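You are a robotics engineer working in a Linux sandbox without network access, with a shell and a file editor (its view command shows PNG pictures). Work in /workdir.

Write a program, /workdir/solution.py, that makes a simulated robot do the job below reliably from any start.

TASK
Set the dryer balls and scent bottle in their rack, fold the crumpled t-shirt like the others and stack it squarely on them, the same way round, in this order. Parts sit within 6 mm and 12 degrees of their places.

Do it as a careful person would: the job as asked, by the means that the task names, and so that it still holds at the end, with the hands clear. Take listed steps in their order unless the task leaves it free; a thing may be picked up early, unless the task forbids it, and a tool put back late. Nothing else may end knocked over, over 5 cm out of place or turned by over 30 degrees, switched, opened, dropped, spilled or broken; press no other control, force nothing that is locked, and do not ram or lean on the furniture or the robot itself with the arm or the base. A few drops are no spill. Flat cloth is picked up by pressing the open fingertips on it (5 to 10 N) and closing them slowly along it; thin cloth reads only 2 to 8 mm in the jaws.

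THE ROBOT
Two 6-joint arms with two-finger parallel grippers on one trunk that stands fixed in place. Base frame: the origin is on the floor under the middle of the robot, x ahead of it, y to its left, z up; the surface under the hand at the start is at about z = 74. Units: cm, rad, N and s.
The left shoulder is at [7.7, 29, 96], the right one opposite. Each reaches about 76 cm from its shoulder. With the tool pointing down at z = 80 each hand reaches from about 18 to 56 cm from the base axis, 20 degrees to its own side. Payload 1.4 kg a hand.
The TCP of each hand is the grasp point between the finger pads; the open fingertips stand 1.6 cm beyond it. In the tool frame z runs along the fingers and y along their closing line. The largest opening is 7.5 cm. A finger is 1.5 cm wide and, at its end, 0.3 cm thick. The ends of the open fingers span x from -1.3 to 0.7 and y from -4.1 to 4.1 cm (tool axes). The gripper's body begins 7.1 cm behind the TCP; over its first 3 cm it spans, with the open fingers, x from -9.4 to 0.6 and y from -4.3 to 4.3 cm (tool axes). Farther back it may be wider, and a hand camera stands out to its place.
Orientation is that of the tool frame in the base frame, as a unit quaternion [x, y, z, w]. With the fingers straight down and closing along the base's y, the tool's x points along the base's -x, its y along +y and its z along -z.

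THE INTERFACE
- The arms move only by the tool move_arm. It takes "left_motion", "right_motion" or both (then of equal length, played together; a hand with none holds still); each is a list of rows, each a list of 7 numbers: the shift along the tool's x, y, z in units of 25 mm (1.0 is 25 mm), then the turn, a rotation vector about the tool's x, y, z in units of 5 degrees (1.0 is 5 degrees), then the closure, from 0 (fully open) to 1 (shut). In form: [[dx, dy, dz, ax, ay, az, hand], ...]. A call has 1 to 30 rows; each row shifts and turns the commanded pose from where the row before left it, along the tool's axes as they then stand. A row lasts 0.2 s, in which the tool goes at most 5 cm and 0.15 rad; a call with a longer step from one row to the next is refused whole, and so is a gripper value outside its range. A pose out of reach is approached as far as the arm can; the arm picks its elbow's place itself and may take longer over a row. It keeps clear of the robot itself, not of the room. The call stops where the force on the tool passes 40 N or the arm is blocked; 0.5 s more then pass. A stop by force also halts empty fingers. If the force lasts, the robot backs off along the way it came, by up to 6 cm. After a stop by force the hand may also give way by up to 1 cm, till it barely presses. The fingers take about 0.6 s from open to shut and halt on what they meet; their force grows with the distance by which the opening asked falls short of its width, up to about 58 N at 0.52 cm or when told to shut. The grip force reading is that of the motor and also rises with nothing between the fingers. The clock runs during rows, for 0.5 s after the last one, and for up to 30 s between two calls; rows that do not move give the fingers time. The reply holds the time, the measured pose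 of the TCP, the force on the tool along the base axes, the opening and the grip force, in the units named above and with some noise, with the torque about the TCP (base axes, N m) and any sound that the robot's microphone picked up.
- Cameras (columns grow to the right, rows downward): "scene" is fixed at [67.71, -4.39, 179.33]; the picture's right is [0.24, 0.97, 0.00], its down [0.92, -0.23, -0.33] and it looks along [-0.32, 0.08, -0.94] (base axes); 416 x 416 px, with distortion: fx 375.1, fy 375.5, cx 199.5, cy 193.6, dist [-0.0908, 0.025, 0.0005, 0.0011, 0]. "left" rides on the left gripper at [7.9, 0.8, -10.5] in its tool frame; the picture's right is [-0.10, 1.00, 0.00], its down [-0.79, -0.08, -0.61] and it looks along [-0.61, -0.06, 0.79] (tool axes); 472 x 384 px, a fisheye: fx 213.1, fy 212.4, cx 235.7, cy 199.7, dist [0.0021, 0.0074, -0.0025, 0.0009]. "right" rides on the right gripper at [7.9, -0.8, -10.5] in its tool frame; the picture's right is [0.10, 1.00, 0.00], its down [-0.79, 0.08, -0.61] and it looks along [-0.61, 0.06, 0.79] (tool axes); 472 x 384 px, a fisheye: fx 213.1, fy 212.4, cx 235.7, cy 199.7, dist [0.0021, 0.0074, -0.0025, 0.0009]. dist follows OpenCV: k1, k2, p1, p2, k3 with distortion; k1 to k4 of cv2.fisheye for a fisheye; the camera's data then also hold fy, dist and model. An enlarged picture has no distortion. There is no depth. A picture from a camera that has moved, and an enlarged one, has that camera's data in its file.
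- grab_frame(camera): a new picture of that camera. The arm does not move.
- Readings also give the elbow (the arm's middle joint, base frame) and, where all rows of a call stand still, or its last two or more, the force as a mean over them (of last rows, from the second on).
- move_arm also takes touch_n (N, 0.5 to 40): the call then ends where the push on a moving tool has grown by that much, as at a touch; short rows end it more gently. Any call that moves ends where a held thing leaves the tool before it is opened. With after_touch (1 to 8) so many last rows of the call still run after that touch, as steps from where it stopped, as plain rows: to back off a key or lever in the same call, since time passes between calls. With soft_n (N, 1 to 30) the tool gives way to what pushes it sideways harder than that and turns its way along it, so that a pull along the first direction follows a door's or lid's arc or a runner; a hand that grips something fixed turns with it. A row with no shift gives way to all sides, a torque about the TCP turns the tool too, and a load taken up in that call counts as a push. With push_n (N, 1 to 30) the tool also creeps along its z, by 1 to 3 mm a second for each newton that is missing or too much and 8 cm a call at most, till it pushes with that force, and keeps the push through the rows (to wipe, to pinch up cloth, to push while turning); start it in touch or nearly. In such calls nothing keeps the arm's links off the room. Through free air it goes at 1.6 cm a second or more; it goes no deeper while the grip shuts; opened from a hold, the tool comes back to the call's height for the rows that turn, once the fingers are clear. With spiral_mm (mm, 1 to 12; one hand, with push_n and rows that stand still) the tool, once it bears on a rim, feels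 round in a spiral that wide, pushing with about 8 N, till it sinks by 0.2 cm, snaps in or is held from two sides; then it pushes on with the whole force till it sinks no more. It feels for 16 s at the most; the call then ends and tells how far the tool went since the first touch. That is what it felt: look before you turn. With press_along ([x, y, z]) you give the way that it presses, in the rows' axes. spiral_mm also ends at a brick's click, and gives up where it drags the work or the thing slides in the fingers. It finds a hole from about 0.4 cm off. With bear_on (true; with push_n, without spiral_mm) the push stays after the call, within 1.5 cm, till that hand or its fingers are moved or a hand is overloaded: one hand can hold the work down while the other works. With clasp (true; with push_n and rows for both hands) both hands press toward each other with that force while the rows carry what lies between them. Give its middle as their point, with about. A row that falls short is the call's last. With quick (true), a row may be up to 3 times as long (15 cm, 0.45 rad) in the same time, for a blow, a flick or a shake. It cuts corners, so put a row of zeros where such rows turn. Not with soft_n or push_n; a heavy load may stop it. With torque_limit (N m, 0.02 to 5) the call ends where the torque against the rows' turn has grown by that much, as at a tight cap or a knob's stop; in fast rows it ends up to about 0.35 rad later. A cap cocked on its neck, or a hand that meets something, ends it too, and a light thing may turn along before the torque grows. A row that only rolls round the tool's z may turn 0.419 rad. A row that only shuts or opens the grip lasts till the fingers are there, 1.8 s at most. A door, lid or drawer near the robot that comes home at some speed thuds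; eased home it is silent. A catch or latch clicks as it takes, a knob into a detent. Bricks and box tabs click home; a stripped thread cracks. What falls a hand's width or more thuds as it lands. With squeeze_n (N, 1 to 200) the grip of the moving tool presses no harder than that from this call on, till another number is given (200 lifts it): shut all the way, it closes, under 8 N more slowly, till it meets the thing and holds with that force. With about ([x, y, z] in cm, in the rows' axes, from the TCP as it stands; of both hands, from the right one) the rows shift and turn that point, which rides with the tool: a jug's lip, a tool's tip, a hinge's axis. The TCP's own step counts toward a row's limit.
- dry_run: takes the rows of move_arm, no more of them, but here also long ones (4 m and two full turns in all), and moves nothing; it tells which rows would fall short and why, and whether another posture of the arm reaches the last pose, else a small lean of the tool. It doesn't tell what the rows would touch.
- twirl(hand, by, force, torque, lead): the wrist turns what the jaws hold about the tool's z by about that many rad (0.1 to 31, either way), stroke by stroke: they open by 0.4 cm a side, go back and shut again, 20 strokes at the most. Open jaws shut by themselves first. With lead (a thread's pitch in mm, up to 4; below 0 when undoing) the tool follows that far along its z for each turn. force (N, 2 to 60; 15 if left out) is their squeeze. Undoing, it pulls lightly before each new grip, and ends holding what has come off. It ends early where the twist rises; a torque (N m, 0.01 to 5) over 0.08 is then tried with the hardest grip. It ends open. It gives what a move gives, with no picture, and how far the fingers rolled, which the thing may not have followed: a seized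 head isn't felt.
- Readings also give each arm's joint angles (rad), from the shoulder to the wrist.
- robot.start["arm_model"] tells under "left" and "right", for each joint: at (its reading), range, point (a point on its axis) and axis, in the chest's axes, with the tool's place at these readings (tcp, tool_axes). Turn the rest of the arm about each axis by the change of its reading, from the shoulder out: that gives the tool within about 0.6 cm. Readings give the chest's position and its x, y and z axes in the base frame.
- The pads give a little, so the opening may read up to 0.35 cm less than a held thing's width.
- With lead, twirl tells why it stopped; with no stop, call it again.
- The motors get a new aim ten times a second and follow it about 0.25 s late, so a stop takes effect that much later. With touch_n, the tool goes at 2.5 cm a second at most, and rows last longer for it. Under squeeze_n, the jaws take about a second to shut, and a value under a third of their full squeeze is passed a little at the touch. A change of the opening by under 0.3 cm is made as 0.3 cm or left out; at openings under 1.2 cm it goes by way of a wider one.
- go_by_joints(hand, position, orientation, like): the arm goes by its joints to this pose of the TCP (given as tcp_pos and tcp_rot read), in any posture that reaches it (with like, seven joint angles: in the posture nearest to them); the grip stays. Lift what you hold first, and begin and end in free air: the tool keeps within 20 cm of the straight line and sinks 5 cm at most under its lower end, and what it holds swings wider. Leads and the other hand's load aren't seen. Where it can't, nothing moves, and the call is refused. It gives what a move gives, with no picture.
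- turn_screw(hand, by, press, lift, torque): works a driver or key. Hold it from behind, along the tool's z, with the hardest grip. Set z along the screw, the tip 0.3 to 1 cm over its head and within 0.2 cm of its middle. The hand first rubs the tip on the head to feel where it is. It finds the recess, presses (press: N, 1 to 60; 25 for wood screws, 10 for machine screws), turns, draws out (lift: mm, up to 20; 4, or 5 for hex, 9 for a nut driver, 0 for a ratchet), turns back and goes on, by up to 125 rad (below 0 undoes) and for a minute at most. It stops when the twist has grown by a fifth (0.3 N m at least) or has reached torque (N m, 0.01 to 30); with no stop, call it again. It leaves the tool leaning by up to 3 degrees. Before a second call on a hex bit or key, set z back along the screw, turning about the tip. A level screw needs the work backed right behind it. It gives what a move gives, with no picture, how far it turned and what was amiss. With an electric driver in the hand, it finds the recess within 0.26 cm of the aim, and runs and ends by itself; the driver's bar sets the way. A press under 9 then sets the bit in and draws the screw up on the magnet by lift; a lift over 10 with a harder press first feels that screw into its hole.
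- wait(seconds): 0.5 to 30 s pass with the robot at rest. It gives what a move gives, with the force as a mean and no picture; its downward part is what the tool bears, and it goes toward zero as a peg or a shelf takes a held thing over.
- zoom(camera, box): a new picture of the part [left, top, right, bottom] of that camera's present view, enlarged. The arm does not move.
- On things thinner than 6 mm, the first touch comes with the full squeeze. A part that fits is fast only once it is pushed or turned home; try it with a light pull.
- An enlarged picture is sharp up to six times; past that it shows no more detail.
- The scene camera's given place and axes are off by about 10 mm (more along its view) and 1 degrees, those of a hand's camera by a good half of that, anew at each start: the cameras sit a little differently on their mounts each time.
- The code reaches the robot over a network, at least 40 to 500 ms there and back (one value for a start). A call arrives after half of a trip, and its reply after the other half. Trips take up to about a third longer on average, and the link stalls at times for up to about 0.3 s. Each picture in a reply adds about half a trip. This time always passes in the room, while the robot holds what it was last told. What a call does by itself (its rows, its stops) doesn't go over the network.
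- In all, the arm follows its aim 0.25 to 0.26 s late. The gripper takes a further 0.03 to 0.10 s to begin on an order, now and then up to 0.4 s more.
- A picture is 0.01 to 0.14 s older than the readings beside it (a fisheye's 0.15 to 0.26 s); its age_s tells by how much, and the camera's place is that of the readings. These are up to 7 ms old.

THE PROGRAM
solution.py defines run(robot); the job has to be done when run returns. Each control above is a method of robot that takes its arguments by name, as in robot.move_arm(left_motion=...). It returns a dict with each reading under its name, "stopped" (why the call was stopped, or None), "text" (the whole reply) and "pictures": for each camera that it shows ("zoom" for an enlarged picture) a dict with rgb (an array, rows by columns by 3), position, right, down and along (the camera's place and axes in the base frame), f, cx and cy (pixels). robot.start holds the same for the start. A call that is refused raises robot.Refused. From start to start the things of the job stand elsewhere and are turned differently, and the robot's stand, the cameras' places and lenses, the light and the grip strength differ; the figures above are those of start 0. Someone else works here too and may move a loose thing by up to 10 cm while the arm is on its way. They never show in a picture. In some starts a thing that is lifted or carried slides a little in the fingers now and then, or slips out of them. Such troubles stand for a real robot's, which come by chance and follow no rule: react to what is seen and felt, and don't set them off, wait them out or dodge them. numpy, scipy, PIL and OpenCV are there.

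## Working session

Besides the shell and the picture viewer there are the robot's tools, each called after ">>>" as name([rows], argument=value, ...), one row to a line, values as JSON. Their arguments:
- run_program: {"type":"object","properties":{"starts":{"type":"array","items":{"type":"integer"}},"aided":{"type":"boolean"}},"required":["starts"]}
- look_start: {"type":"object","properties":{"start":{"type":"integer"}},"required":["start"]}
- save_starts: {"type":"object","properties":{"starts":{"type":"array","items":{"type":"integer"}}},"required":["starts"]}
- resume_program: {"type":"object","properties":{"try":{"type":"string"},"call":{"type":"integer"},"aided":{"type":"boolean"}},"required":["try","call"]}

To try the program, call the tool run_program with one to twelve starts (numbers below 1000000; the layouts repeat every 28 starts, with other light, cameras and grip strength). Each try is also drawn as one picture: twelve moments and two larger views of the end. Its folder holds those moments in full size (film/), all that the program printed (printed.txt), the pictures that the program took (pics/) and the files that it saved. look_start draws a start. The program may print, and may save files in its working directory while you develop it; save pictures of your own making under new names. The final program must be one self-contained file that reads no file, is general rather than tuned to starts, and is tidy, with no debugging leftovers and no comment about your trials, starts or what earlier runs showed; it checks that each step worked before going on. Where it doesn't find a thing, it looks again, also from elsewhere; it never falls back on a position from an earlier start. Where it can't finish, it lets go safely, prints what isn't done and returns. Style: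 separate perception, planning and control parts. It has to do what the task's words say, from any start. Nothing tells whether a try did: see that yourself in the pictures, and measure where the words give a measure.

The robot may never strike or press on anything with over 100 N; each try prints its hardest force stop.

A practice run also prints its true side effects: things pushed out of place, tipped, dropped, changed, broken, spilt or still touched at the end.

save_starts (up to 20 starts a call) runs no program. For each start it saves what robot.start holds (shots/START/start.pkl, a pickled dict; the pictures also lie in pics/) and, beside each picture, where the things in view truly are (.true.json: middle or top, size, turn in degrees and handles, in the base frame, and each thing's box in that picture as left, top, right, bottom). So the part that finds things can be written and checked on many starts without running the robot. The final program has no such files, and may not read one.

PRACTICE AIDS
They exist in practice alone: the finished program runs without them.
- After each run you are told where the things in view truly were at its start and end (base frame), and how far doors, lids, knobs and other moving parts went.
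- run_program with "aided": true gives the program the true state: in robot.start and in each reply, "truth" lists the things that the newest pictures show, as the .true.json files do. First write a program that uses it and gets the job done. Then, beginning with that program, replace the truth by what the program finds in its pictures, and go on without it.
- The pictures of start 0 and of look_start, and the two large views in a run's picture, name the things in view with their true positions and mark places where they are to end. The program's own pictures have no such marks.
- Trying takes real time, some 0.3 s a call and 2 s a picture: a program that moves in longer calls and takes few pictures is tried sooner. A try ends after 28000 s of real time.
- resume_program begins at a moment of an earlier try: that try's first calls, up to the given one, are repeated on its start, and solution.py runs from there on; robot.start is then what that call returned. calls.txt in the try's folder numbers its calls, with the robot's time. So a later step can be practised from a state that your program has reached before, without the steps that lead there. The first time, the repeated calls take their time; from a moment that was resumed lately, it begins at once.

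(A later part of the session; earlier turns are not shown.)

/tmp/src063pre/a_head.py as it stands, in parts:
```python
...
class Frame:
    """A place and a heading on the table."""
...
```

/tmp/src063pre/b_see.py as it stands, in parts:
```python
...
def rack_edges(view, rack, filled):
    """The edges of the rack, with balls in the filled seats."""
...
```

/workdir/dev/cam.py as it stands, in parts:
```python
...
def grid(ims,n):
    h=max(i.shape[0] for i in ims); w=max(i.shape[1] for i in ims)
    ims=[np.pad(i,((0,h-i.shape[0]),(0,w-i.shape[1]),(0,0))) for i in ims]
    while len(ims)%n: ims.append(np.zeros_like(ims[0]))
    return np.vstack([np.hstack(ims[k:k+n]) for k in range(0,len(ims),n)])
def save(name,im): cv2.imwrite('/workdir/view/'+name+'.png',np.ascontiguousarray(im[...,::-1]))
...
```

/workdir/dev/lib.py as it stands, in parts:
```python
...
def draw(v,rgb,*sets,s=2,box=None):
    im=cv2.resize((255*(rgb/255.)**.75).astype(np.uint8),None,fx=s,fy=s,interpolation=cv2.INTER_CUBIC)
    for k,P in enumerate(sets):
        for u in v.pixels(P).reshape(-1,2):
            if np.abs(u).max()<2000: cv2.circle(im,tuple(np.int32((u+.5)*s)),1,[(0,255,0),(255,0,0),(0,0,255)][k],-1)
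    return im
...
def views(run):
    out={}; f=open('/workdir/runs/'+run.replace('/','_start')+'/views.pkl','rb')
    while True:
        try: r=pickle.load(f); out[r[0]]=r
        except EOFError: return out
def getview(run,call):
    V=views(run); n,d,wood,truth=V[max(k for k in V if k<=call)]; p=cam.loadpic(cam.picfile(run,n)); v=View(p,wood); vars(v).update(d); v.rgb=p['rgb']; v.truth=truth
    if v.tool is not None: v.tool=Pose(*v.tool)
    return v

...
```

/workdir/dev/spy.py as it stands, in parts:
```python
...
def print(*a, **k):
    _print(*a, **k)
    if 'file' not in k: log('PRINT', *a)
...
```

>>> run_program(starts=[33,52,57,32,45,47,42,34,39,41,53,36], aided=true)

```text
start 33: the program ran to its end; ended at 783 s after 547 calls; force stops 0; side effects: none; picture: runs/063_start33/film.png
truly, at the start (base frame, cm): wooden ball rack middle [40.8, 1.0, 74.9], turned 98.0 degrees; wool dryer ball middle [60.7, -14.8, 76.6], turned 80.0 degrees; wool dryer ball middle [46.1, -15.7, 76.6], turned -77.0 degrees; wool dryer ball middle [60.9, -5.5, 76.6], turned 21.0 degrees; wool dryer ball middle [32.1, -14.6, 76.6], turned -140.0 degrees; wool dryer ball middle [30.6, -25.5, 76.6], turned -121.0 degrees; wool dryer ball middle [36.9, -48.0, 76.6], turned 153.0 degrees; scent bottle middle [37.9, -36.6, 77.2], turned -31.0 degrees; teal t-shirt middle [52.2, -34.0, 76.2], its own corners (two of the hem, then the upper outer ends) [[47.1, -36.3, 74.3], [52.6, -33.4, 74.2], [55.4, -40.2, 74.1], [47.8, -22.5, 74.1]], the middle of its top edge [56.7, -30.5, 74.2], 22% lying open
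truly, at the end (base frame, cm): wooden ball rack middle [40.8, 1.0, 74.9], turned 98.0 degrees; wool dryer ball middle [42.3, 4.6, 77.5], turned -174.0 degrees; wool dryer ball middle [43.3, -2.0, 77.5], turned -1.0 degrees; wool dryer ball middle [35.9, 3.6, 77.5], turned 103.0 degrees; wool dryer ball middle [49.7, -1.1, 77.4], turned -141.0 degrees; wool dryer ball middle [36.8, -2.9, 77.5], turned -77.0 degrees; wool dryer ball middle [48.8, 5.4, 77.5], turned -174.0 degrees; scent bottle middle [31.0, -0.5, 77.7], turned 25.0 degrees; teal t-shirt middle [46.5, -75.5, 79.9], its own corners (two of the hem, then the upper outer ends) [[53.7, -79.1, 78.7], [51.5, -81.0, 79.5], [50.1, -79.7, 78.9], [46.3, -68.3, 82.1]], the middle of its top edge [56.2, -80.4, 78.4], 24% lying open; wooden tray middle [45.0, 53.0, 75.1], turned -90.0 degrees; folded teal t-shirt middle [47.6, -74.9, 77.1], turned -117.0 degrees; folded teal t-shirt middle [47.4, -74.0, 75.0], turned -120.0 degrees
Done.

start 52: the program ran to its end; ended at 1505 s after 905 calls; force stops 0; side effects: none; picture: runs/063_start52/film.png
truly, at the start (base frame, cm): wooden ball rack middle [34.3, 36.9, 74.9], turned -68.0 degrees; wool dryer ball middle [45.2, 6.9, 76.6], turned 29.0 degrees; wool dryer ball middle [35.5, 10.7, 76.6], turned -26.0 degrees; wool dryer ball middle [26.5, 10.3, 76.6], turned -39.0 degrees; wool dryer ball middle [32.1, 20.9, 76.6], turned -134.0 degrees; wool dryer ball middle [25.6, -5.6, 76.6], turned -92.0 degrees; wool dryer ball middle [20.8, -26.5, 76.6], turned -162.0 degrees; scent bottle middle [28.6, -22.2, 77.2], turned -128.0 degrees; teal t-shirt middle [40.7, -11.9, 76.2], its own corners (two of the hem, then the upper outer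 ends) [[35.6, -14.0, 74.3], [41.2, -11.4, 74.2], [43.7, -18.3, 74.1], [36.8, -0.3, 74.2]], the middle of its top edge [45.5, -8.6, 74.2], 22% lying open
truly, at the end (base frame, cm): wooden ball rack middle [34.3, 36.9, 74.9], turned -68.0 degrees; wool dryer ball middle [39.6, 35.5, 77.5], turned 109.0 degrees; wool dryer ball middle [37.3, 41.6, 77.5], turned 128.0 degrees; wool dryer ball middle [31.2, 39.3, 77.5], turned 77.0 degrees; wool dryer ball middle [33.5, 33.0, 77.5], turned -94.0 degrees; wool dryer ball middle [27.5, 30.7, 77.5], turned -38.0 degrees; wool dryer ball middle [25.2, 36.8, 77.5], turned -46.0 degrees; scent bottle middle [43.7, 40.6, 77.7], turned -77.0 degrees; teal t-shirt middle [50.2, 1.4, 74.7], its own corners (two of the hem, then the upper outer ends) [[41.3, -22.7, 75.5], [68.7, -15.3, 75.5], [67.4, 18.7, 76.0], [37.2, 5.6, 74.1]], the middle of its top edge [44.4, 14.8, 74.3], 84% lying open; folded teal t-shirt middle [43.9, -44.7, 75.0], turned -71.0 degrees; folded teal t-shirt middle [44.1, -45.0, 77.1], turned -68.0 degrees
Folding the shirt in half: the arm was stopped in row 4 (right hand): the held thing left the tool.
Folding the shirt anew: it does not lie stretched out.
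CRASH Cap('cap') [('travel', 1744), ('move', 1722), ('_send', 1700), ('call', 2997)]

start 57: the program ran to its end; ended at 523 s after 345 calls; force stops 0; side effects: none; picture: runs/063_start57/film.png
truly, at the start (base frame, cm): wooden ball rack middle [59.0, 29.1, 74.9], turned 78.0 degrees; wool dryer ball middle [48.3, 6.1, 76.6], turned -13.0 degrees; wool dryer ball middle [33.5, -2.9, 76.6], turned -130.0 degrees; wool dryer ball middle [61.0, 9.6, 76.6], turned -63.0 degrees; wool dryer ball middle [42.5, -3.1, 76.6], turned 58.0 degrees; wool dryer ball middle [42.2, -13.2, 76.6], turned -74.0 degrees; wool dryer ball middle [44.7, -23.3, 76.6], turned -38.0 degrees; scent bottle middle [55.1, -32.2, 77.2], turned -172.0 degrees; teal t-shirt middle [61.8, -19.5, 76.2], its own corners (two of the hem, then the upper outer ends) [[56.6, -21.4, 74.3], [62.2, -18.9, 74.2], [64.6, -25.9, 74.1], [58.3, -7.7, 74.2]], the middle of its top edge [66.6, -16.3, 74.2], 22% lying open; folded teal t-shirt middle [52.1, -48.0, 77.1], turned -82.0 degrees; folded teal t-shirt middle [52.1, -47.1, 75.0], turned -84.0 degrees
truly, at the end (base frame, cm): wooden ball rack middle [59.0, 29.1, 74.9], turned 78.0 degrees; wool dryer ball middle [66.6, 24.1, 77.6], turned 81.0 degrees; wool dryer ball middle [67.9, 30.5, 77.5], turned -82.0 degrees; wool dryer ball middle [53.8, 26.8, 77.5], turned -86.0 degrees; wool dryer ball middle [61.6, 31.9, 77.5], turned 76.0 degrees; wool dryer ball middle [60.2, 25.5, 77.5], turned -83.0 degrees; wool dryer ball middle [55.2, 33.3, 77.5], turned 42.0 degrees; scent bottle middle [49.2, 31.2, 77.7], turned -40.0 degrees; teal t-shirt middle [51.1, -47.0, 79.7], its own corners (two of the hem, then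 the upper outer ends) [[58.8, -44.5, 80.1], [57.3, -48.6, 79.3], [52.5, -50.9, 79.9], [55.7, -42.6, 79.4]], the middle of its top edge [62.1, -45.3, 78.3], 27% lying open; folded teal t-shirt middle [51.9, -48.2, 77.1], turned -83.0 degrees; folded teal t-shirt middle [52.1, -47.2, 75.0], turned -85.0 degrees; wooden tray middle [50.0, 73.0, 75.1], turned -90.0 degrees
Done.

start 32: the program ran to its end; ended at 808 s after 463 calls; force stops 0; side effects: none; picture: runs/063_start32/film.png
truly, at the start (base frame, cm): wooden ball rack middle [31.6, 39.9, 74.9], turned 31.0 degrees; wool dryer ball middle [28.4, 10.7, 76.6], turned -80.0 degrees; wool dryer ball middle [25.8, 20.0, 76.6], turned 52.0 degrees; wool dryer ball middle [44.1, 11.3, 76.6], turned -127.0 degrees; wool dryer ball middle [49.4, 26.1, 76.6], turned -148.0 degrees; wool dryer ball middle [26.2, -24.3, 76.6], turned 20.0 degrees; wool dryer ball middle [28.2, -0.2, 76.6], turned -133.0 degrees; scent bottle middle [26.8, -11.7, 77.2], turned 144.0 degrees; teal t-shirt middle [40.2, -0.9, 76.2], its own corners (two of the hem, then the upper outer ends) [[34.8, -1.9, 74.3], [40.8, -0.4, 74.2], [41.8, -7.6, 74.1], [38.9, 11.4, 74.2]], the middle of its top edge [45.5, 1.4, 74.2], 21% lying open
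truly, at the end (base frame, cm): wooden ball rack middle [31.6, 39.9, 74.9], turned 31.0 degrees; wool dryer ball middle [35.4, 39.9, 77.5], turned -80.0 degrees; wool dryer ball middle [33.0, 31.0, 77.5], turned 150.0 degrees; wool dryer ball middle [32.2, 45.5, 77.5], turned 109.0 degrees; wool dryer ball middle [38.8, 34.4, 77.5], turned -125.0 degrees; wool dryer ball middle [29.8, 36.5, 77.5], turned 136.0 degrees; wool dryer ball middle [26.5, 42.1, 77.5], turned -35.0 degrees; scent bottle middle [26.5, 48.6, 77.7], turned -158.0 degrees; teal t-shirt middle [49.1, -40.2, 79.5], its own corners (two of the hem, then the upper outer ends) [[59.1, -34.4, 79.5], [55.5, -45.7, 79.5], [49.3, -36.5, 79.0], [49.0, -41.0, 80.1]], the middle of its top edge [59.7, -38.5, 79.1], 26% lying open; folded teal t-shirt middle [49.2, -39.5, 77.1], turned -74.0 degrees; folded teal t-shirt middle [49.1, -38.7, 75.0], turned -76.0 degrees; wooden tray middle [35.0, 83.0, 75.1], turned -90.0 degrees
Racking a ball: the ball is not where it was.
Done.

start 45: the program ran to its end; ended at 554 s after 352 calls; force stops 0; side effects: none; picture: runs/063_start45/film.png
truly, at the start (base frame, cm): wooden ball rack middle [40.1, 35.1, 74.9], turned 6.0 degrees; wool dryer ball middle [23.3, 11.6, 76.6], turned -63.0 degrees; wool dryer ball middle [54.4, 8.4, 76.6], turned 20.0 degrees; wool dryer ball middle [44.4, 6.1, 76.6], turned 93.0 degrees; wool dryer ball middle [36.7, 7.1, 76.6], turned -159.0 degrees; wool dryer ball middle [52.4, 16.7, 76.6], turned -1.0 degrees; wool dryer ball middle [25.1, -26.0, 76.6], turned -169.0 degrees; scent bottle middle [30.8, -19.4, 77.2], turned 15.0 degrees; teal t-shirt middle [40.4, -12.6, 76.2], its own corners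 (two of the hem, then the upper outer ends) [[35.2, -14.6, 74.3], [40.9, -12.0, 74.2], [43.3, -18.9, 74.1], [36.8, -0.8, 74.2]], the middle of its top edge [45.2, -9.3, 74.2], 22% lying open; folded teal t-shirt middle [46.7, -38.1, 77.1], turned -121.0 degrees; folded teal t-shirt middle [46.5, -37.3, 75.0], turned -124.0 degrees
truly, at the end (base frame, cm): wooden ball rack middle [40.1, 35.1, 74.9], turned 6.0 degrees; wool dryer ball middle [36.3, 39.2, 77.5], turned -25.0 degrees; wool dryer ball middle [37.7, 26.2, 77.5], turned 63.0 degrees; wool dryer ball middle [44.3, 27.0, 77.5], turned 123.0 degrees; wool dryer ball middle [42.8, 39.9, 77.5], turned -121.0 degrees; wool dryer ball middle [43.6, 33.4, 77.5], turned 85.0 degrees; wool dryer ball middle [37.0, 32.7, 77.5], turned -67.0 degrees; scent bottle middle [39.0, 45.0, 77.7], turned 112.0 degrees; teal t-shirt middle [43.5, -38.0, 79.6], its own corners (two of the hem, then the upper outer ends) [[47.9, -36.9, 79.5], [50.6, -41.6, 79.2], [39.9, -45.2, 79.0], [42.5, -42.9, 80.0]], the middle of its top edge [53.1, -43.6, 78.3], 25% lying open; folded teal t-shirt middle [46.7, -38.1, 77.1], turned -121.0 degrees; folded teal t-shirt middle [46.5, -37.3, 75.0], turned -124.0 degrees; wooden tray middle [40.0, 78.0, 75.1], turned -90.0 degrees
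Racking a ball: the ball is not where it was.
Done.

start 47: the program ran to its end; ended at 518 s after 333 calls; force stops 0; side effects: none; picture: runs/063_start47/film.png
truly, at the start (base frame, cm): wooden ball rack middle [40.7, 21.9, 74.9], turned -77.0 degrees; wool dryer ball middle [31.9, 7.6, 76.6], turned -157.0 degrees; wool dryer ball middle [64.4, 5.3, 76.6], turned 178.0 degrees; wool dryer ball middle [49.8, -2.6, 76.6], turned 28.0 degrees; wool dryer ball middle [40.2, 6.8, 76.6], turned 7.0 degrees; wool dryer ball middle [30.2, -18.5, 76.6], turned -179.0 degrees; wool dryer ball middle [37.0, -2.8, 76.6], turned -80.0 degrees; scent bottle middle [29.5, -8.0, 77.2], turned 150.0 degrees; teal t-shirt middle [45.6, -22.1, 76.2], its own corners (two of the hem, then the upper outer ends) [[41.0, -25.1, 74.3], [45.9, -21.5, 74.2], [49.8, -27.8, 74.1], [39.6, -11.4, 74.1]], the middle of its top edge [49.6, -18.0, 74.2], 22% lying open; folded teal t-shirt middle [43.5, -47.9, 77.1], turned -65.0 degrees; folded teal t-shirt middle [43.1, -47.8, 75.0], turned -67.0 degrees
truly, at the end (base frame, cm): wooden ball rack middle [40.7, 21.9, 74.9], turned -77.0 degrees; wool dryer ball middle [44.3, 26.1, 77.5], turned -46.0 degrees; wool dryer ball middle [31.6, 23.3, 77.5], turned -10.0 degrees; wool dryer ball middle [33.2, 16.9, 77.5], turned 67.0 degrees; wool dryer ball middle [45.7, 19.7, 77.5], turned 71.0 degrees; wool dryer ball middle [37.9, 24.7, 77.5], turned -72.0 degrees; wool dryer ball middle [39.4, 18.2, 77.5], turned -31.0 degrees; scent bottle middle [50.6, 24.1, 77.7], turned -159.0 degrees; teal t-shirt middle [43.3, -49.4, 79.7], its own corners (two of the hem, then the upper outer ends) [[52.3, -46.4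, 78.8], [51.2, -48.6, 79.3], [43.3, -51.9, 79.1], [44.9, -52.9, 79.7]], the middle of its top edge [54.5, -46.0, 78.9], 24% lying open; folded teal t-shirt middle [43.5, -47.9, 77.1], turned -65.0 degrees; folded teal t-shirt middle [43.1, -47.8, 75.0], turned -67.0 degrees
Racking a ball: the ball is not where it was.
Done.

start 42: the program ran to its end; ended at 988 s after 653 calls; force stops 0; side effects: none; picture: runs/063_start42/film.png
truly, at the start (base frame, cm): wooden ball rack middle [55.9, 34.9, 74.9], turned 93.0 degrees; wool dryer ball middle [47.6, 3.8, 76.6], turned -4.0 degrees; wool dryer ball middle [67.3, 3.4, 76.6], turned -174.0 degrees; wool dryer ball middle [53.1, 21.6, 76.6], turned 3.0 degrees; wool dryer ball middle [41.5, 19.9, 76.6], turned 33.0 degrees; wool dryer ball middle [43.2, -5.8, 76.6], turned 35.0 degrees; wool dryer ball middle [35.1, -21.6, 76.6], turned -111.0 degrees; scent bottle middle [42.5, -15.3, 77.2], turned 22.0 degrees; teal t-shirt middle [57.2, -14.0, 76.2], its own corners (two of the hem, then the upper outer ends) [[52.1, -16.4, 74.3], [57.6, -13.4, 74.2], [60.4, -20.2, 74.1], [52.8, -2.5, 74.1]], the middle of its top edge [61.7, -10.5, 74.2], 22% lying open
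truly, at the end (base frame, cm): wooden ball rack middle [55.9, 34.9, 74.9], turned 93.0 degrees; wool dryer ball middle [57.7, 38.3, 77.5], turned 48.0 degrees; wool dryer ball middle [51.6, 31.4, 77.5], turned -147.0 degrees; wool dryer ball middle [64.5, 32.0, 77.5], turned 18.0 degrees; wool dryer ball middle [64.2, 38.6, 77.5], turned 61.0 degrees; wool dryer ball middle [58.0, 31.7, 77.5], turned 51.0 degrees; wool dryer ball middle [51.2, 38.0, 77.5], turned -36.0 degrees; scent bottle middle [46.0, 34.4, 77.7], turned 104.0 degrees; teal t-shirt middle [60.3, -42.5, 79.7], its own corners (two of the hem, then the upper outer ends) [[67.9, -40.7, 79.3], [64.3, -42.5, 79.1], [66.2, -44.6, 79.0], [63.2, -44.9, 80.4]], the middle of its top edge [71.7, -44.0, 78.5], 25% lying open; folded teal t-shirt middle [59.3, -43.1, 77.1], turned -94.0 degrees; wooden tray middle [50.0, 73.0, 75.1], turned -90.0 degrees; folded teal t-shirt middle [59.6, -43.0, 75.0], turned -96.0 degrees
Folding the shirt anew: size, not square.
Done.

start 34: the program ran to its end; ended at 569 s after 362 calls; force stops 0; side effects: none; picture: runs/063_start34/film.png
truly, at the start (base frame, cm): wooden ball rack middle [36.3, 18.9, 74.9], turned 176.0 degrees; wool dryer ball middle [42.4, -1.5, 76.6], turned 37.0 degrees; wool dryer ball middle [65.2, -1.3, 76.6], turned 160.0 degrees; wool dryer ball middle [54.1, 4.6, 76.6], turned 12.0 degrees; wool dryer ball middle [37.8, -11.1, 76.6], turned 175.0 degrees; wool dryer ball middle [29.0, -20.3, 76.6], turned -143.0 degrees; wool dryer ball middle [45.3, -39.1, 76.6], turned -176.0 degrees; scent bottle middle [36.3, -25.4, 77.2], turned -50.0 degrees; teal t-shirt middle [54.4, -20.8, 76.2], its own corners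 (two of the hem, then the upper outer ends) [[49.3, -23.0, 74.3], [54.8, -20.2, 74.2], [57.6, -27.0, 74.1], [50.1, -9.2, 74.2]], the middle of its top edge [59.0, -17.3, 74.2], 22% lying open
truly, at the end (base frame, cm): wooden ball rack middle [36.2, 19.0, 74.9], turned 175.0 degrees; wool dryer ball middle [39.1, 14.2, 77.5], turned 86.0 degrees; wool dryer ball middle [33.6, 27.7, 77.5], turned -82.0 degrees; wool dryer ball middle [40.1, 27.3, 77.5], turned 111.0 degrees; wool dryer ball middle [39.6, 20.7, 77.5], turned 140.0 degrees; wool dryer ball middle [32.5, 14.8, 77.5], turned -51.0 degrees; wool dryer ball middle [33.0, 21.3, 77.5], turned -38.0 degrees; scent bottle middle [35.4, 9.0, 77.7], turned 4.0 degrees; teal t-shirt middle [48.7, -63.4, 79.6], its own corners (two of the hem, then the upper outer ends) [[57.5, -61.0, 78.9], [54.8, -64.8, 79.5], [50.5, -71.6, 78.3], [50.4, -57.3, 79.0]], the middle of its top edge [59.8, -61.1, 78.3], 25% lying open; wooden tray middle [45.0, 63.0, 75.1], turned -90.0 degrees; folded teal t-shirt middle [50.8, -65.0, 77.1], turned -82.0 degrees; folded teal t-shirt middle [50.8, -64.1, 75.0], turned -85.0 degrees
Done.

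start 39: the program ran to its end; ended at 1492 s after 815 calls; force stops 0; side effects: none; picture: runs/063_start39/film.png
truly, at the start (base frame, cm): wooden ball rack middle [61.0, 17.3, 74.9], turned -113.0 degrees; wool dryer ball middle [32.1, 14.3, 76.6], turned -162.0 degrees; wool dryer ball middle [39.8, 11.0, 76.6], turned -94.0 degrees; wool dryer ball middle [29.9, -7.4, 76.6], turned 8.0 degrees; wool dryer ball middle [41.3, 2.7, 76.6], turned 70.0 degrees; wool dryer ball middle [53.4, -0.5, 76.6], turned -77.0 degrees; wool dryer ball middle [42.6, -26.8, 76.6], turned 177.0 degrees; scent bottle middle [22.0, -0.6, 77.2], turned -113.0 degrees; teal t-shirt middle [50.7, -17.5, 76.2], its own corners (two of the hem, then the upper outer ends) [[45.7, -20.0, 74.3], [51.1, -17.0, 74.2], [54.1, -23.7, 74.1], [46.1, -6.1, 74.2]], the middle of its top edge [55.2, -13.9, 74.2], 22% lying open
truly, at the end (base frame, cm): wooden ball rack middle [59.1, 18.2, 74.9], turned -113.0 degrees; wool dryer ball middle [64.5, 19.5, 77.5], turned -142.0 degrees; wool dryer ball middle [56.0, 15.9, 77.5], turned -123.0 degrees; wool dryer ball middle [62.0, 13.3, 77.5], turned 103.0 degrees; wool dryer ball middle [58.5, 22.0, 77.5], turned 89.0 degrees; wool dryer ball middle [52.6, 24.5, 77.5], turned -60.0 degrees; wool dryer ball middle [49.9, 18.5, 77.5], turned -149.0 degrees; scent bottle middle [68.4, 14.3, 77.7], turned -90.0 degrees; teal t-shirt middle [51.0, -44.7, 79.7], its own corners (two of the hem, then the upper outer ends) [[59.8, -43.8, 78.9], [59.3, -46.0, 79.9], [48.8, -46.5, 79.1], [53.7, -45.2, 79.6]], the middle of its top edge [61.9, -44.0, 78.4], 25% lying open; wooden tray middle [40.0, 73.0, 75.1], turned -90.0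 degrees; folded teal t-shirt middle [52.4, -45.2, 77.1], turned -88.0 degrees; folded teal t-shirt middle [52.2, -44.8, 75.0], turned -91.0 degrees
Folding the shirt anew: it is too wide.
Spreading the shirt: the arm was stopped in row 1 (right hand): the held thing left the tool.
Done.

start 41: the program ran to its end; ended at 612 s after 399 calls; force stops 0; side effects: none; picture: runs/063_start41/film.png
truly, at the start (base frame, cm): wooden ball rack middle [42.6, 21.8, 74.9], turned -177.0 degrees; wool dryer ball middle [63.8, 6.7, 76.6], turned 173.0 degrees; wool dryer ball middle [47.9, -2.9, 76.6], turned 65.0 degrees; wool dryer ball middle [55.6, 6.9, 76.6], turned 171.0 degrees; wool dryer ball middle [37.2, -1.8, 76.6], turned -54.0 degrees; wool dryer ball middle [35.6, -11.1, 76.6], turned -157.0 degrees; wool dryer ball middle [33.3, -32.2, 76.6], turned -127.0 degrees; scent bottle middle [42.7, -30.8, 77.2], turned -17.0 degrees; teal t-shirt middle [54.9, -22.7, 76.2], its own corners (two of the hem, then the upper outer ends) [[50.0, -25.5, 74.3], [55.2, -22.1, 74.2], [58.7, -28.6, 74.1], [49.5, -11.7, 74.2]], the middle of its top edge [59.1, -18.8, 74.2], 22% lying open
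truly, at the end (base frame, cm): wooden ball rack middle [42.6, 21.8, 74.9], turned -177.0 degrees; wool dryer ball middle [38.9, 30.1, 77.5], turned -118.0 degrees; wool dryer ball middle [45.4, 30.4, 77.5], turned -174.0 degrees; wool dryer ball middle [39.2, 23.6, 77.5], turned -173.0 degrees; wool dryer ball middle [46.0, 17.5, 77.5], turned 15.0 degrees; wool dryer ball middle [45.8, 23.9, 77.4], turned -178.0 degrees; wool dryer ball middle [39.5, 17.1, 77.6], turned -24.0 degrees; scent bottle middle [43.0, 11.7, 77.7], turned 26.0 degrees; teal t-shirt middle [47.5, -61.4, 79.6], its own corners (two of the hem, then the upper outer ends) [[55.5, -59.2, 78.7], [56.9, -60.2, 79.1], [45.8, -66.3, 79.1], [51.4, -60.8, 80.3]], the middle of its top edge [59.0, -59.5, 78.6], 25% lying open; folded teal t-shirt middle [48.2, -60.2, 77.1], turned -74.0 degrees; folded teal t-shirt middle [48.1, -59.4, 75.0], turned -76.0 degrees; wooden tray middle [45.0, 68.0, 75.1], turned -90.0 degrees
Racking a ball: the ball is not where it was.
Done.

start 53: the program ran to its end; ended at 516 s after 326 calls; force stops 0; side effects: none; picture: runs/063_start53/film.png
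truly, at the start (base frame, cm): wooden ball rack middle [56.5, 33.0, 74.9], turned -18.0 degrees; wool dryer ball middle [41.6, 7.0, 76.6], turned -128.0 degrees; wool dryer ball middle [33.0, 26.9, 76.6], turned 19.0 degrees; wool dryer ball middle [64.4, 13.0, 76.6], turned -66.0 degrees; wool dryer ball middle [53.0, 12.0, 76.6], turned 133.0 degrees; wool dryer ball middle [32.3, 6.2, 76.6], turned 148.0 degrees; wool dryer ball middle [41.6, -28.5, 76.6], turned -164.0 degrees; scent bottle middle [24.5, -19.8, 77.2], turned 104.0 degrees; teal t-shirt middle [50.3, -10.5, 76.2], its own corners (two of the hem, then the upper outer ends) [[44.9, -12.0, 74.3], [50.8, -10.0, 74.2], [52.5, -17.2, 74.1], [47.9, 1.5, 74.2]], the middle of its top edge [55.4, -7.8, 74.2], 22% lying open
truly, at the end (base frame, cm): wooden ball rack middle [56.0, 32.8, 74.9], turned -16.0 degrees; wool dryer ball middle [56.8, 23.7, 77.5], turned 176.0 degrees; wool dryer ball middle [60.4, 36.2, 77.5], turned -11.0 degrees; wool dryer ball middle [50.5, 25.5, 77.5], turned -104.0 degrees; wool dryer ball middle [54.1, 38.0, 77.5], turned 115.0 degrees; wool dryer ball middle [58.6, 29.9, 77.5], turned -120.0 degrees; wool dryer ball middle [52.3, 31.8, 77.5], turned -106.0 degrees; scent bottle middle [58.8, 42.3, 77.7], turned -180.0 degrees; teal t-shirt middle [43.0, -49.2, 79.7], its own corners (two of the hem, then the upper outer ends) [[51.3, -48.9, 78.9], [47.5, -55.5, 79.3], [40.8, -57.5, 78.6], [43.8, -47.7, 80.4]], the middle of its top edge [54.3, -49.0, 78.6], 24% lying open; folded teal t-shirt middle [45.2, -48.6, 77.1], turned -92.0 degrees; folded teal t-shirt middle [45.1, -48.5, 75.0], turned -95.0 degrees; wooden tray middle [40.0, 78.0, 75.1], turned -90.0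 degrees
Done.

start 36: the program ran to its end; ended at 1501 s after 992 calls; force stops 1, the hardest at 40 N; side effects: none; picture: runs/063_start36/film.png
truly, at the start (base frame, cm): wooden ball rack middle [34.3, 25.5, 74.9], turned -165.0 degrees; wool dryer ball middle [35.6, 1.8, 76.6], turned -75.0 degrees; wool dryer ball middle [54.7, 6.5, 76.6], turned 162.0 degrees; wool dryer ball middle [46.2, -3.1, 76.6], turned 81.0 degrees; wool dryer ball middle [27.3, 2.6, 76.6], turned -173.0 degrees; wool dryer ball middle [29.0, -35.9, 76.6], turned -86.0 degrees; wool dryer ball middle [27.7, -14.9, 76.6], turned 154.0 degrees; scent bottle middle [32.9, -22.7, 77.2], turned 109.0 degrees; teal t-shirt middle [47.2, -19.0, 76.2], its own corners (two of the hem, then the upper outer ends) [[42.1, -21.4, 74.3], [47.6, -18.4, 74.2], [50.4, -25.2, 74.1], [42.8, -7.5, 74.1]], the middle of its top edge [51.7, -15.5, 74.2], 22% lying open
truly, at the end (base frame, cm): wooden ball rack middle [34.3, 25.5, 74.9], turned -165.0 degrees; wool dryer ball middle [35.6, 1.9, 76.6], turned -66.0 degrees; wool dryer ball middle [55.9, 5.5, 76.6], turned -170.0 degrees; wool dryer ball middle [41.8, -12.8, 76.6], turned -133.0 degrees; wool dryer ball middle [27.3, 2.6, 76.6], turned -173.0 degrees; wool dryer ball middle [29.0, -35.9, 76.6], turned -86.0 degrees; wool dryer ball middle [27.7, -14.9, 76.6], turned 154.0 degrees; teal t-shirt middle [45.5, -1.4, 76.1], its own corners (two of the hem, then the upper outer ends) [[50.8, -16.4, 74.4], [40.8, -11.9, 74.2], [46.3, -8.8, 77.8], [52.3, -2.9, 74.1]], the middle of its top edge [48.7, 15.7, 76.0], 31% lying open; wooden tray middle [40.0, 68.0, 75.1], turned -90.0 degrees; folded teal t-shirt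 middle [48.3, -46.2, 75.0], turned -86.0 degrees; folded teal t-shirt middle [48.2, -46.9, 77.1], turned -84.0 degrees
eading the shirt: the left arm cannot reach [ 69. -13.  83.].
Spreading the shirt: the left arm cannot reach [ 69. -13.  83.].
Spreading the shirt: the shirt does not lie where it did.
Spreading the shirt: the shirt does not lie where it did.
Spreading the shirt: the arm fell short of a pose.
Clearing the table: the arm fell short of a pose.
Clearing the table: the arm fell short of a pose.
Spreading the shirt: the shirt does not lie where it did.
Spreading the shirt: the shirt does not lie where it did.
Spreading the shirt: the shirt does not lie where it did.
Spreading the shirt: the shirt does not lie where it did.
Spreading the shirt: the shirt does not lie where it did.
Spreading the shirt: the left hand holds no cloth.
Spreading the shirt: the shirt does not lie where it did.
Spreading the shirt: the shirt does not lie where it did.
Folding the shirt anew: it could not be spread out.
Spreading the shirt: the arm was stopped in row 7 (left hand): the arm was blocked (hand on something outside).
Spreading the shirt: the shirt does not lie where it did.
Spreading the shirt: the arm was stopped in row 6 (left hand): the arm was blocked (hand on something outside).
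Spreading the shirt: the shirt does not lie where it did.
Spreading the shirt: the left arm cannot reach [89. -5. 77.].
Spreading the shirt: the left arm cannot reach [88. -8. 72.].
Spreading the shirt: the left hand holds no cloth.
Spreading the shirt: the arm fell short of a pose.
Spreading the shirt: the arm fell short of a pose.
Spreading the shirt: the shirt does not lie where it did.
Spreading the shirt: the left arm cannot reach [ 63. -22.  88.].
Spreading the shirt: the left arm cannot reach [73. -7. 86.].
Spreading the shirt: the shirt does not lie where it did.
Spreading the shirt: the arm fell short of a pose.
Letting the shirt go: the arm fell short of a pose.
Spreading the shirt: the arm fell short of a pose.
Clearing the table: the arm fell short of a pose.
Spreading the shirt: the arm was stopped in row 4 (left hand): the force on the tool passed its limit at 40 N (the readings are from after the stop) (forearm on the other arm).
Letting the shirt go: the arm fell short of a pose.
Spreading the shirt: the shirt does not lie where it did.
Spreading the shirt: the shirt does not lie where it did.
Folding the shirt anew: it could not be spread out.
Spreading the shirt: the arm fell short of a pose.
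CRASH Cap('cap') [('travel', 1744), ('move', 1722), ('_send', 1700), ('call', 2997)]
```

```bash
cd /workdir; head -40 runs/063_start36/log.txt | cut -c1-220; python dev/sp.py 063
```

```text
  6   5.4 rack [32.8 29.5] 196.0 0.426714152097702
  8  10.0 rack close [34.  25.  74.8] 0.59 scene [32.4 30.  70.4] true-seen [0.3 0.5 0.1]
 19  14.0 bottle candidates [(1.12, [34.0, -31.0], np.float64(1.0)), (0.74, [46.0, -15.0], np.float64(1.0)), (0.52, [53.0, -19.0], np.float64(1.0))]
 19  14.0 survey [ 21.   81.8 -88.   34.8] balls 6 [0 0 0 0 0 0] [ 33.8 -30.6  74. ]
 21  24.8 bottle right [ 33.8 -30.6  74. ] tilt 8 score 1.4 seen [-4.  -2.2 -0.6] 0.46 true-seen [ 3.1 10.1  3.8]
 21  24.8 PRINT Racking a bottle: the bottle is not where it was.
 31  28.6 bottle candidates [(np.float64(0.92), [34.0, -31.0], np.float64(1.0)), (np.float64(0.73), [46.0, -15.0], np.float64(1.0)), (np.float64(0.51), [53.0, -19.0], np.float64(1.0))]
 31  28.6 survey [ 21.   81.8 -88.   34.8] balls 6 [0 0 0 0 0 0] [ 33.8 -30.6  74. ]
 33  40.3 bottle right [ 33.8 -30.6  74. ] tilt 0 score 1.3 seen [-0.3  7.1  0.2] 0.94 true-seen [-0.5  0.7  3. ]
 47  68.1 bottle left [46.  0. 74.] tilt 8 score 1.4 seen [-0.5 -2.7 -0.6] 0.85 true-seen [-0.3  1.3  3.8]
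 55  80.4    socket tilt 22 14 score 1.2 foot [ 0.7 -0.   4.2]
 57  81.3    rack match 0.39
 61  91.2    rack match 0.42
 61  91.2    way [ 0.1  0.  -4.6] slid [0.1 0.2 0.3] up [-0.2  0.1  1. ] 0.90 0.93 TRUE middle-socket [ 0.4 -6.   5.5] tilt 15
 63  93.5    rack match 0.39
 67 103.5    rack match 0.40
 67 103.5 PRINT Racking a bottle: the rack is not seen from the hand.
 84 118.7 bottle candidates [(np.float64(0.93), [35.0, -76.0], np.float64(0.0)), (np.float64(0.9), [47.0, -6.0], np.float64(1.0)), (np.float64(0.6), [46.0, -15.0], np.float64(1.0))]
 84 118.7 survey [ 21.   81.8 -88.   34.8] balls 6 [0 0 0 0 0 0] [ 35.1 -76.4  75.2]
 84 118.7    heap room 6.7
 86 132.0 ball left [36.6 -5.8] tilt 0 score 1.6 seen [1.3 1.  1.4] 0.15 0 true-seen [-2.4  6.6 -1.4]
 86 132.0 PRINT Racking a ball: the ball is not where it was.
 97 137.9 bottle candidates [(np.float64(0.95), [35.0, -76.0], np.float64(0.0)), (np.float64(0.91), [47.0, -6.0], np.float64(1.0)), (np.float64(0.59), [46.0, -15.0], np.float64(1.0))]
 97 137.9 survey [ 21.   81.8 -88.   34.8] balls 6 [0 0 0 0 0 0] [ 35.1 -76.4  75.2]
 97 137.9    heap room 9.0
 99 151.1 ball left [28.1 -4.8] tilt 0 score 1.5 seen [ 1.3 -1.4  1.3] 0.13 0 true-seen [-1.7 -8.7 -1.3]
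 99 151.1 PRINT Racking a ball: the ball is not where it was.
110 157.2 bottle candidates [(np.float64(0.94), [35.0, -76.0], np.float64(0.0)), (np.float64(0.89), [47.0, -6.0], np.float64(1.0)), (np.float64(0.6), [46.0, -15.0], np.float64(1.0))]
110 157.2 survey [ 21.   81.8 -88.   34.8] balls 6 [0 0 0 0 0 0] [ 35.1 -76.4  75.2]
112 168.2 fallen right [ 35.1 -76.4  75.2] [-0.8  0.6  0. ] tilt 44 score 1.4 seen [ 0.4  1.  -1.1] [-0.7  0.6  0.4] 0.48 true-seen [12.1 74.8  1.9]
112 168.2 PRINT Racking a bottle: the fallen bottle is not where it was.
123 172.5 bottle candidates [(np.float64(0.99), [33.0, -74.0], np.float64(0.0)), (np.float64(0.91), [31.0, -72.0], np.float64(0.0)), (np.float64(0.9), [47.0, -6.0], np.float64(1.0))]
123 172.5 survey [ 21.   81.8 -88.   34.8] balls 6 [0 0 0 0 0 0] [ 32.6 -73.9  75.2]
125 182.9 fallen right [ 32.6 -73.9  75.2] [-0.8  0.6  0. ] tilt 44 score 1.4 seen [ 0.5  1.  -1.6] [-0.7  0.6  0.4] 0.43 true-seen [14.4 72.3  2.3]
125 182.9 PRINT Racking a bottle: the fallen bottle is not where it was.
136 186.8 bottle candidates [(np.float64(0.9), [47.0, -6.0], np.float64(1.0)), (np.float64(0.76), [33.0, -74.0], np.float64(0.0)), (np.float64(0.6), [46.0, -15.0], np.float64(1.0))]
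136 186.8 survey [ 21.   81.8 -88.   34.8] balls 6 [0 0 0 0 0 0] [46.6 -6.  74. ]
136 186.8    heap room 5.9
138 200.6 ball left [ 28.4 -22.9] tilt 24 score 1.1 seen [0.9 0.1 1.1] 0.11 0 true-seen [-1.6  7.9 -1.1]
138 200.6 PRINT Racking a ball: the ball is not where it was.
== 32 >320/.40/2.5 heaSp>472/.28/2.7 corL>759/.29/2.0 corL>1050/.27/1.4^ corLt>1098/.38/1.2 waiSp>1133/.15/1.2 Sp>1414/.13/0.5   F572 half pkg over-0.8[Done.]
== 33 >331/.34/2.6 T>420/.30/2.8 heaSp>1241/.17/1.3 Sp>1418/.13/0.7 Sp>1362/.11/0.4 Sp>1293/.13/0.6   F603 half pkg over-0.9[Done.]
== 34 >325/.30/2.5 heaSp>1234/.04/1.0 Sp>1421/.11/0.5   F374 half pkg over-0.1[Done.]
== 36 >327/.33/2.6 heaSp[nocloth]>357/.29/2.5 T>436/.30/2.7 heaSp[moved]>436/.31/2.7 corSp[moved]>436/.31/2.7 corSp[reach]>436/.32/2.7 corSp[moved]>436/.31/2.7 [reach]>436/.31/2.7 [reach]>436/.31/2.7 corSp[moved]>436/.31/2.7 corSp[moved]>436/.31/2.7 corSp[short][short][short]>432/.31/2.7 R>450/.20/2.7 corL[moved]>450/.20/2.7 corL[moved]>450/.21/2.7 corL[moved]>450/.21/2.7 corL[moved]>450/.21/2.7 corL[moved]>450/.20/2.7 corSp[nocloth]>465/.32/2.7 corL[moved]>465/.32/2.6 corL[moved][it could not be spread]>466/.31/2.7 corLbbb[stop]>458/.20/2.7 corL[moved]>458/.20/2.6 corLbbb[stop]>452/.21/2.6 corL[moved]>452/.21/2.6 corL[reach]>452/.20/2.6 corL[reach]>452/.21/2.6 corL[nocloth]>454/.33/2.8 corL[short]>449/.31/2.6 R>386/.43/2.6 corSp[short]>387/.40/2.9 corSp[moved]>388/.41/2.8 [reach]>389/.40/2.8 [reach]>389/.38/2.8 corSp[moved]>388/.39/2.5 corSpb[short][short]>388/.42/2.6 corSp[short][short]>389/.41/2.5 corSp![stop][short]>389/.41/2.6 R>465/.38/2.4 corL[moved]>465/.38/2.5 corL[moved][it could not be spread]>465/.38/2.5  corL[short][CRASH Cap('cap') [('tr]
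== 39 >329/.32/2.5 heaSp>1162/.10/1.2 Sp>1412/.11/0.6  F507[it is too wide.]>704/.26/2.3 corLb[stop]>232/.37/2.7^ corSpt>678/.31/2.5^ corLt>657/.20/2.4 corLt>697/.36/2.6 corL>1038/.16/1.3 SSSSSSsidSp>1285/.10/0.6^ SSSsidSpt>1256/.23/0.6 Sp>1486/.06/0.7   F1231 half pkg over-1.3[Done.]
== 41 >322/.33/2.5 heaSp>1219/.06/1.1 Sp>1418/.08/0.5   F399 half pkg over-1.0[Done.]
== 42 >325/.34/2.6 heaSp>1212/.07/1.1 Sp>1385/.07/0.4  F318 half pkg[size, not square.]>408/.30/2.5^ corSp>732/.31/2.3 corLt>1054/.38/1.2 SSSsidSpt>1009/.39/1.3^ corL>636/.26/2.5 corL>640/.32/2.4 corL>1164/.06/1.3^ SSSsidSp>1272/.26/0.7 Sp>1375/.12/0.4   F803 half pkg over-0.2[Done.]
== 45 >329/.31/2.5 heaSp>1147/.09/1.2 Sp>1433/.09/0.5   F342 half pkg over-0.2[Done.]
== 47 >330/.27/2.5 heaSp>1195/.06/1.2 Sp>1426/.06/0.7   F312 half pkg over-0.6[Done.]
== 52 >327/.31/2.5 heaSp>1135/.07/1.4 Sp>1396/.08/0.6  F403 halfb[stop][it does not lie stretc]>682/.10/2.2 SSSwaiSpt>662/.31/2.1 corLt>984/.23/1.6^ corL>703/.33/0.7 SSScorL>1144/.23/1.4 corLt>945/.33/1.8^ corL>1004/.27/0.8 SSSSSSsidSp>1152/.07/0.9^ SSSsidSpt>988/.31/1.5 R>426/.23/2.9 corSp>870/.39/1.9 corL>918/.29/1.9^ corLt>867/.35/1.6 corL>878/.33/1.5 corL>913/.29/1.8 corLt>920/.32/1.7^ corL>1139/.10/0.8 SSSSSSsidSp>1308/.35/0.8^  sidSp[CRASH Cap('cap') [('tr]
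== 53 >319/.38/2.6 heaSp>1200/.06/1.1 Sp>1430/.10/0.7   F330 half pkg over-0.8[Done.]
== 57 >328/.34/2.6 heaSp>1033/.08/1.5 Sp>1371/.08/0.3   F323 half pkg over-0.1[Done.]
```

View /workdir/runs/063_start36/film.png

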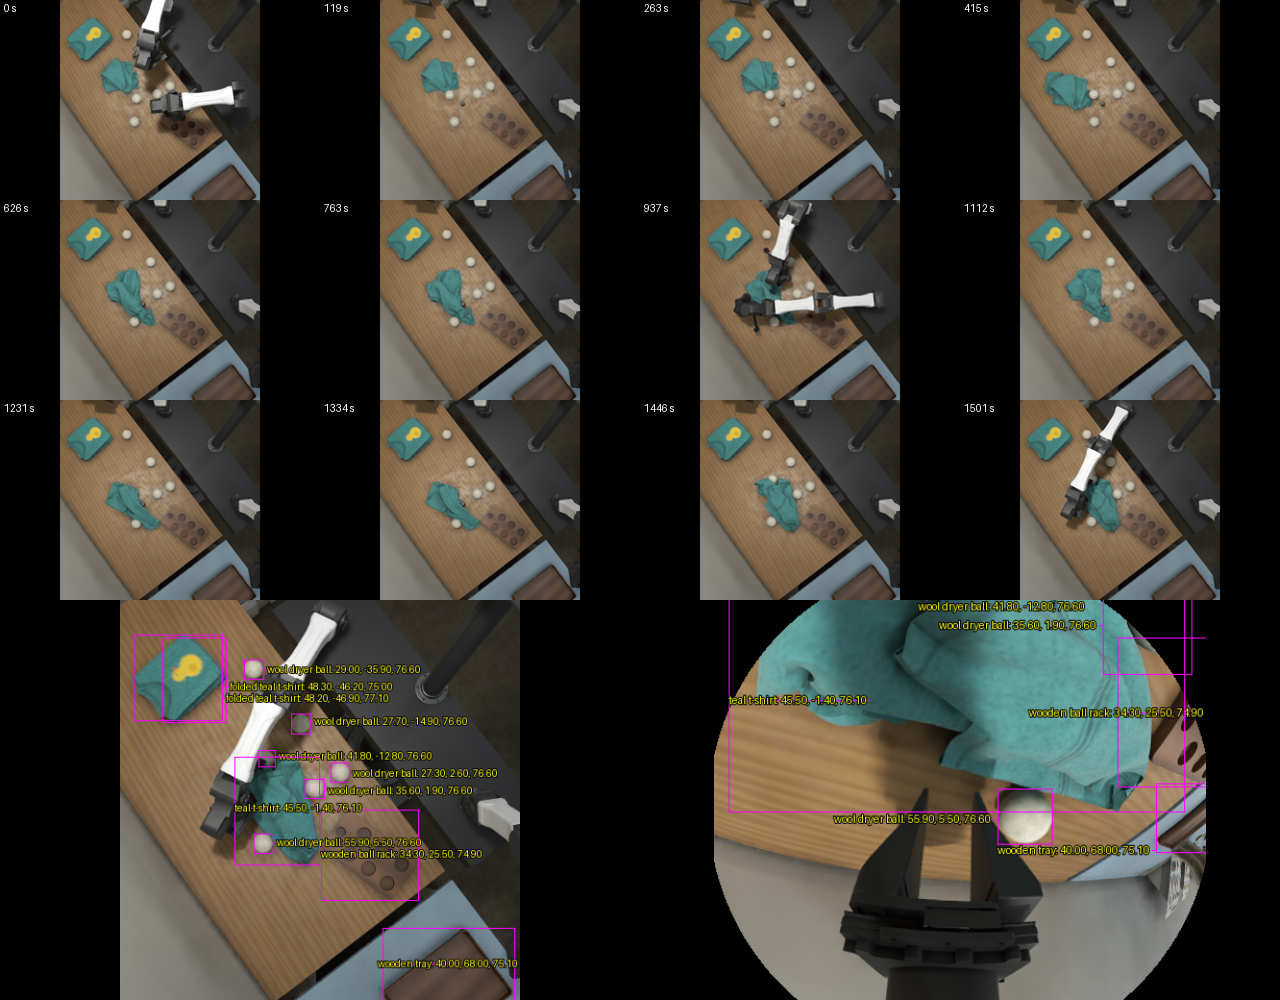

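```bash
cd /workdir; cat > dev/t70.py <<'EOF'
from lib import *
r=sys.argv[1] if 'sys' in dir() else '063/36'
V=views(r); ks=sorted(V)[:8]; ims=[]
for k in ks:
    v=getview(r,k); print(k,v.fisheye,v.position,v.focal,[ (t['name'],t['centre'],t['yaw']) for t in v.truth if 'rack' in t['name']])
    T=[t for t in v.truth if 'rack' in t['name']]
    if not T: continue
    F=Frame(T[0]['centre'],T[0]['yaw'])
    e=rack_edges(v,F,np.zeros(6,bool))[:,0]; e2=rack_edges(v,Frame((32.8,29.5),196),np.zeros(6,bool))[:,0]
    im=draw(v,v.rgb,e,e2,s=1); ims.append(cv2.resize(im,(416,416)))
cam.save('a',cam.grid(ims,4))
EOF
python dev/t70.py
```

```text
4 False [ 46.89  13.92 214.17] [531.3 531.8] [('wooden ball rack', [34.3, 25.5, 74.9], -165.0)]
5 False [ 46.89  13.92 214.17] [531.3 531.8] [('wooden ball rack', [34.3, 25.5, 74.9], -165.0)]
6 False [ 46.89  13.92 214.17] [1413.3 1413.3] [('wooden ball rack', [34.3, 25.5, 74.9], -165.0)]
8 True [ 27.86  30.07 100.73] [213.1 212.4] [('wooden ball rack', [34.3, 25.5, 74.9], -165.0)]
10 False [ 48.53   8.85 219.57] [531.3 531.8] [('wooden ball rack', [34.3, 25.5, 74.9], -165.0)]
11 False [ 48.53   8.85 219.57] [1079.2 1079.2] [('wooden ball rack', [34.3, 25.5, 74.9], -165.0)]
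12 False [ 48.53   8.85 219.57] [531.3 531.8] [('wooden ball rack', [34.3, 25.5, 74.9], -165.0)]
13 False [ 48.53   8.85 219.57] [531.3 531.8] [('wooden ball rack', [34.3, 25.5, 74.9], -165.0)]
```

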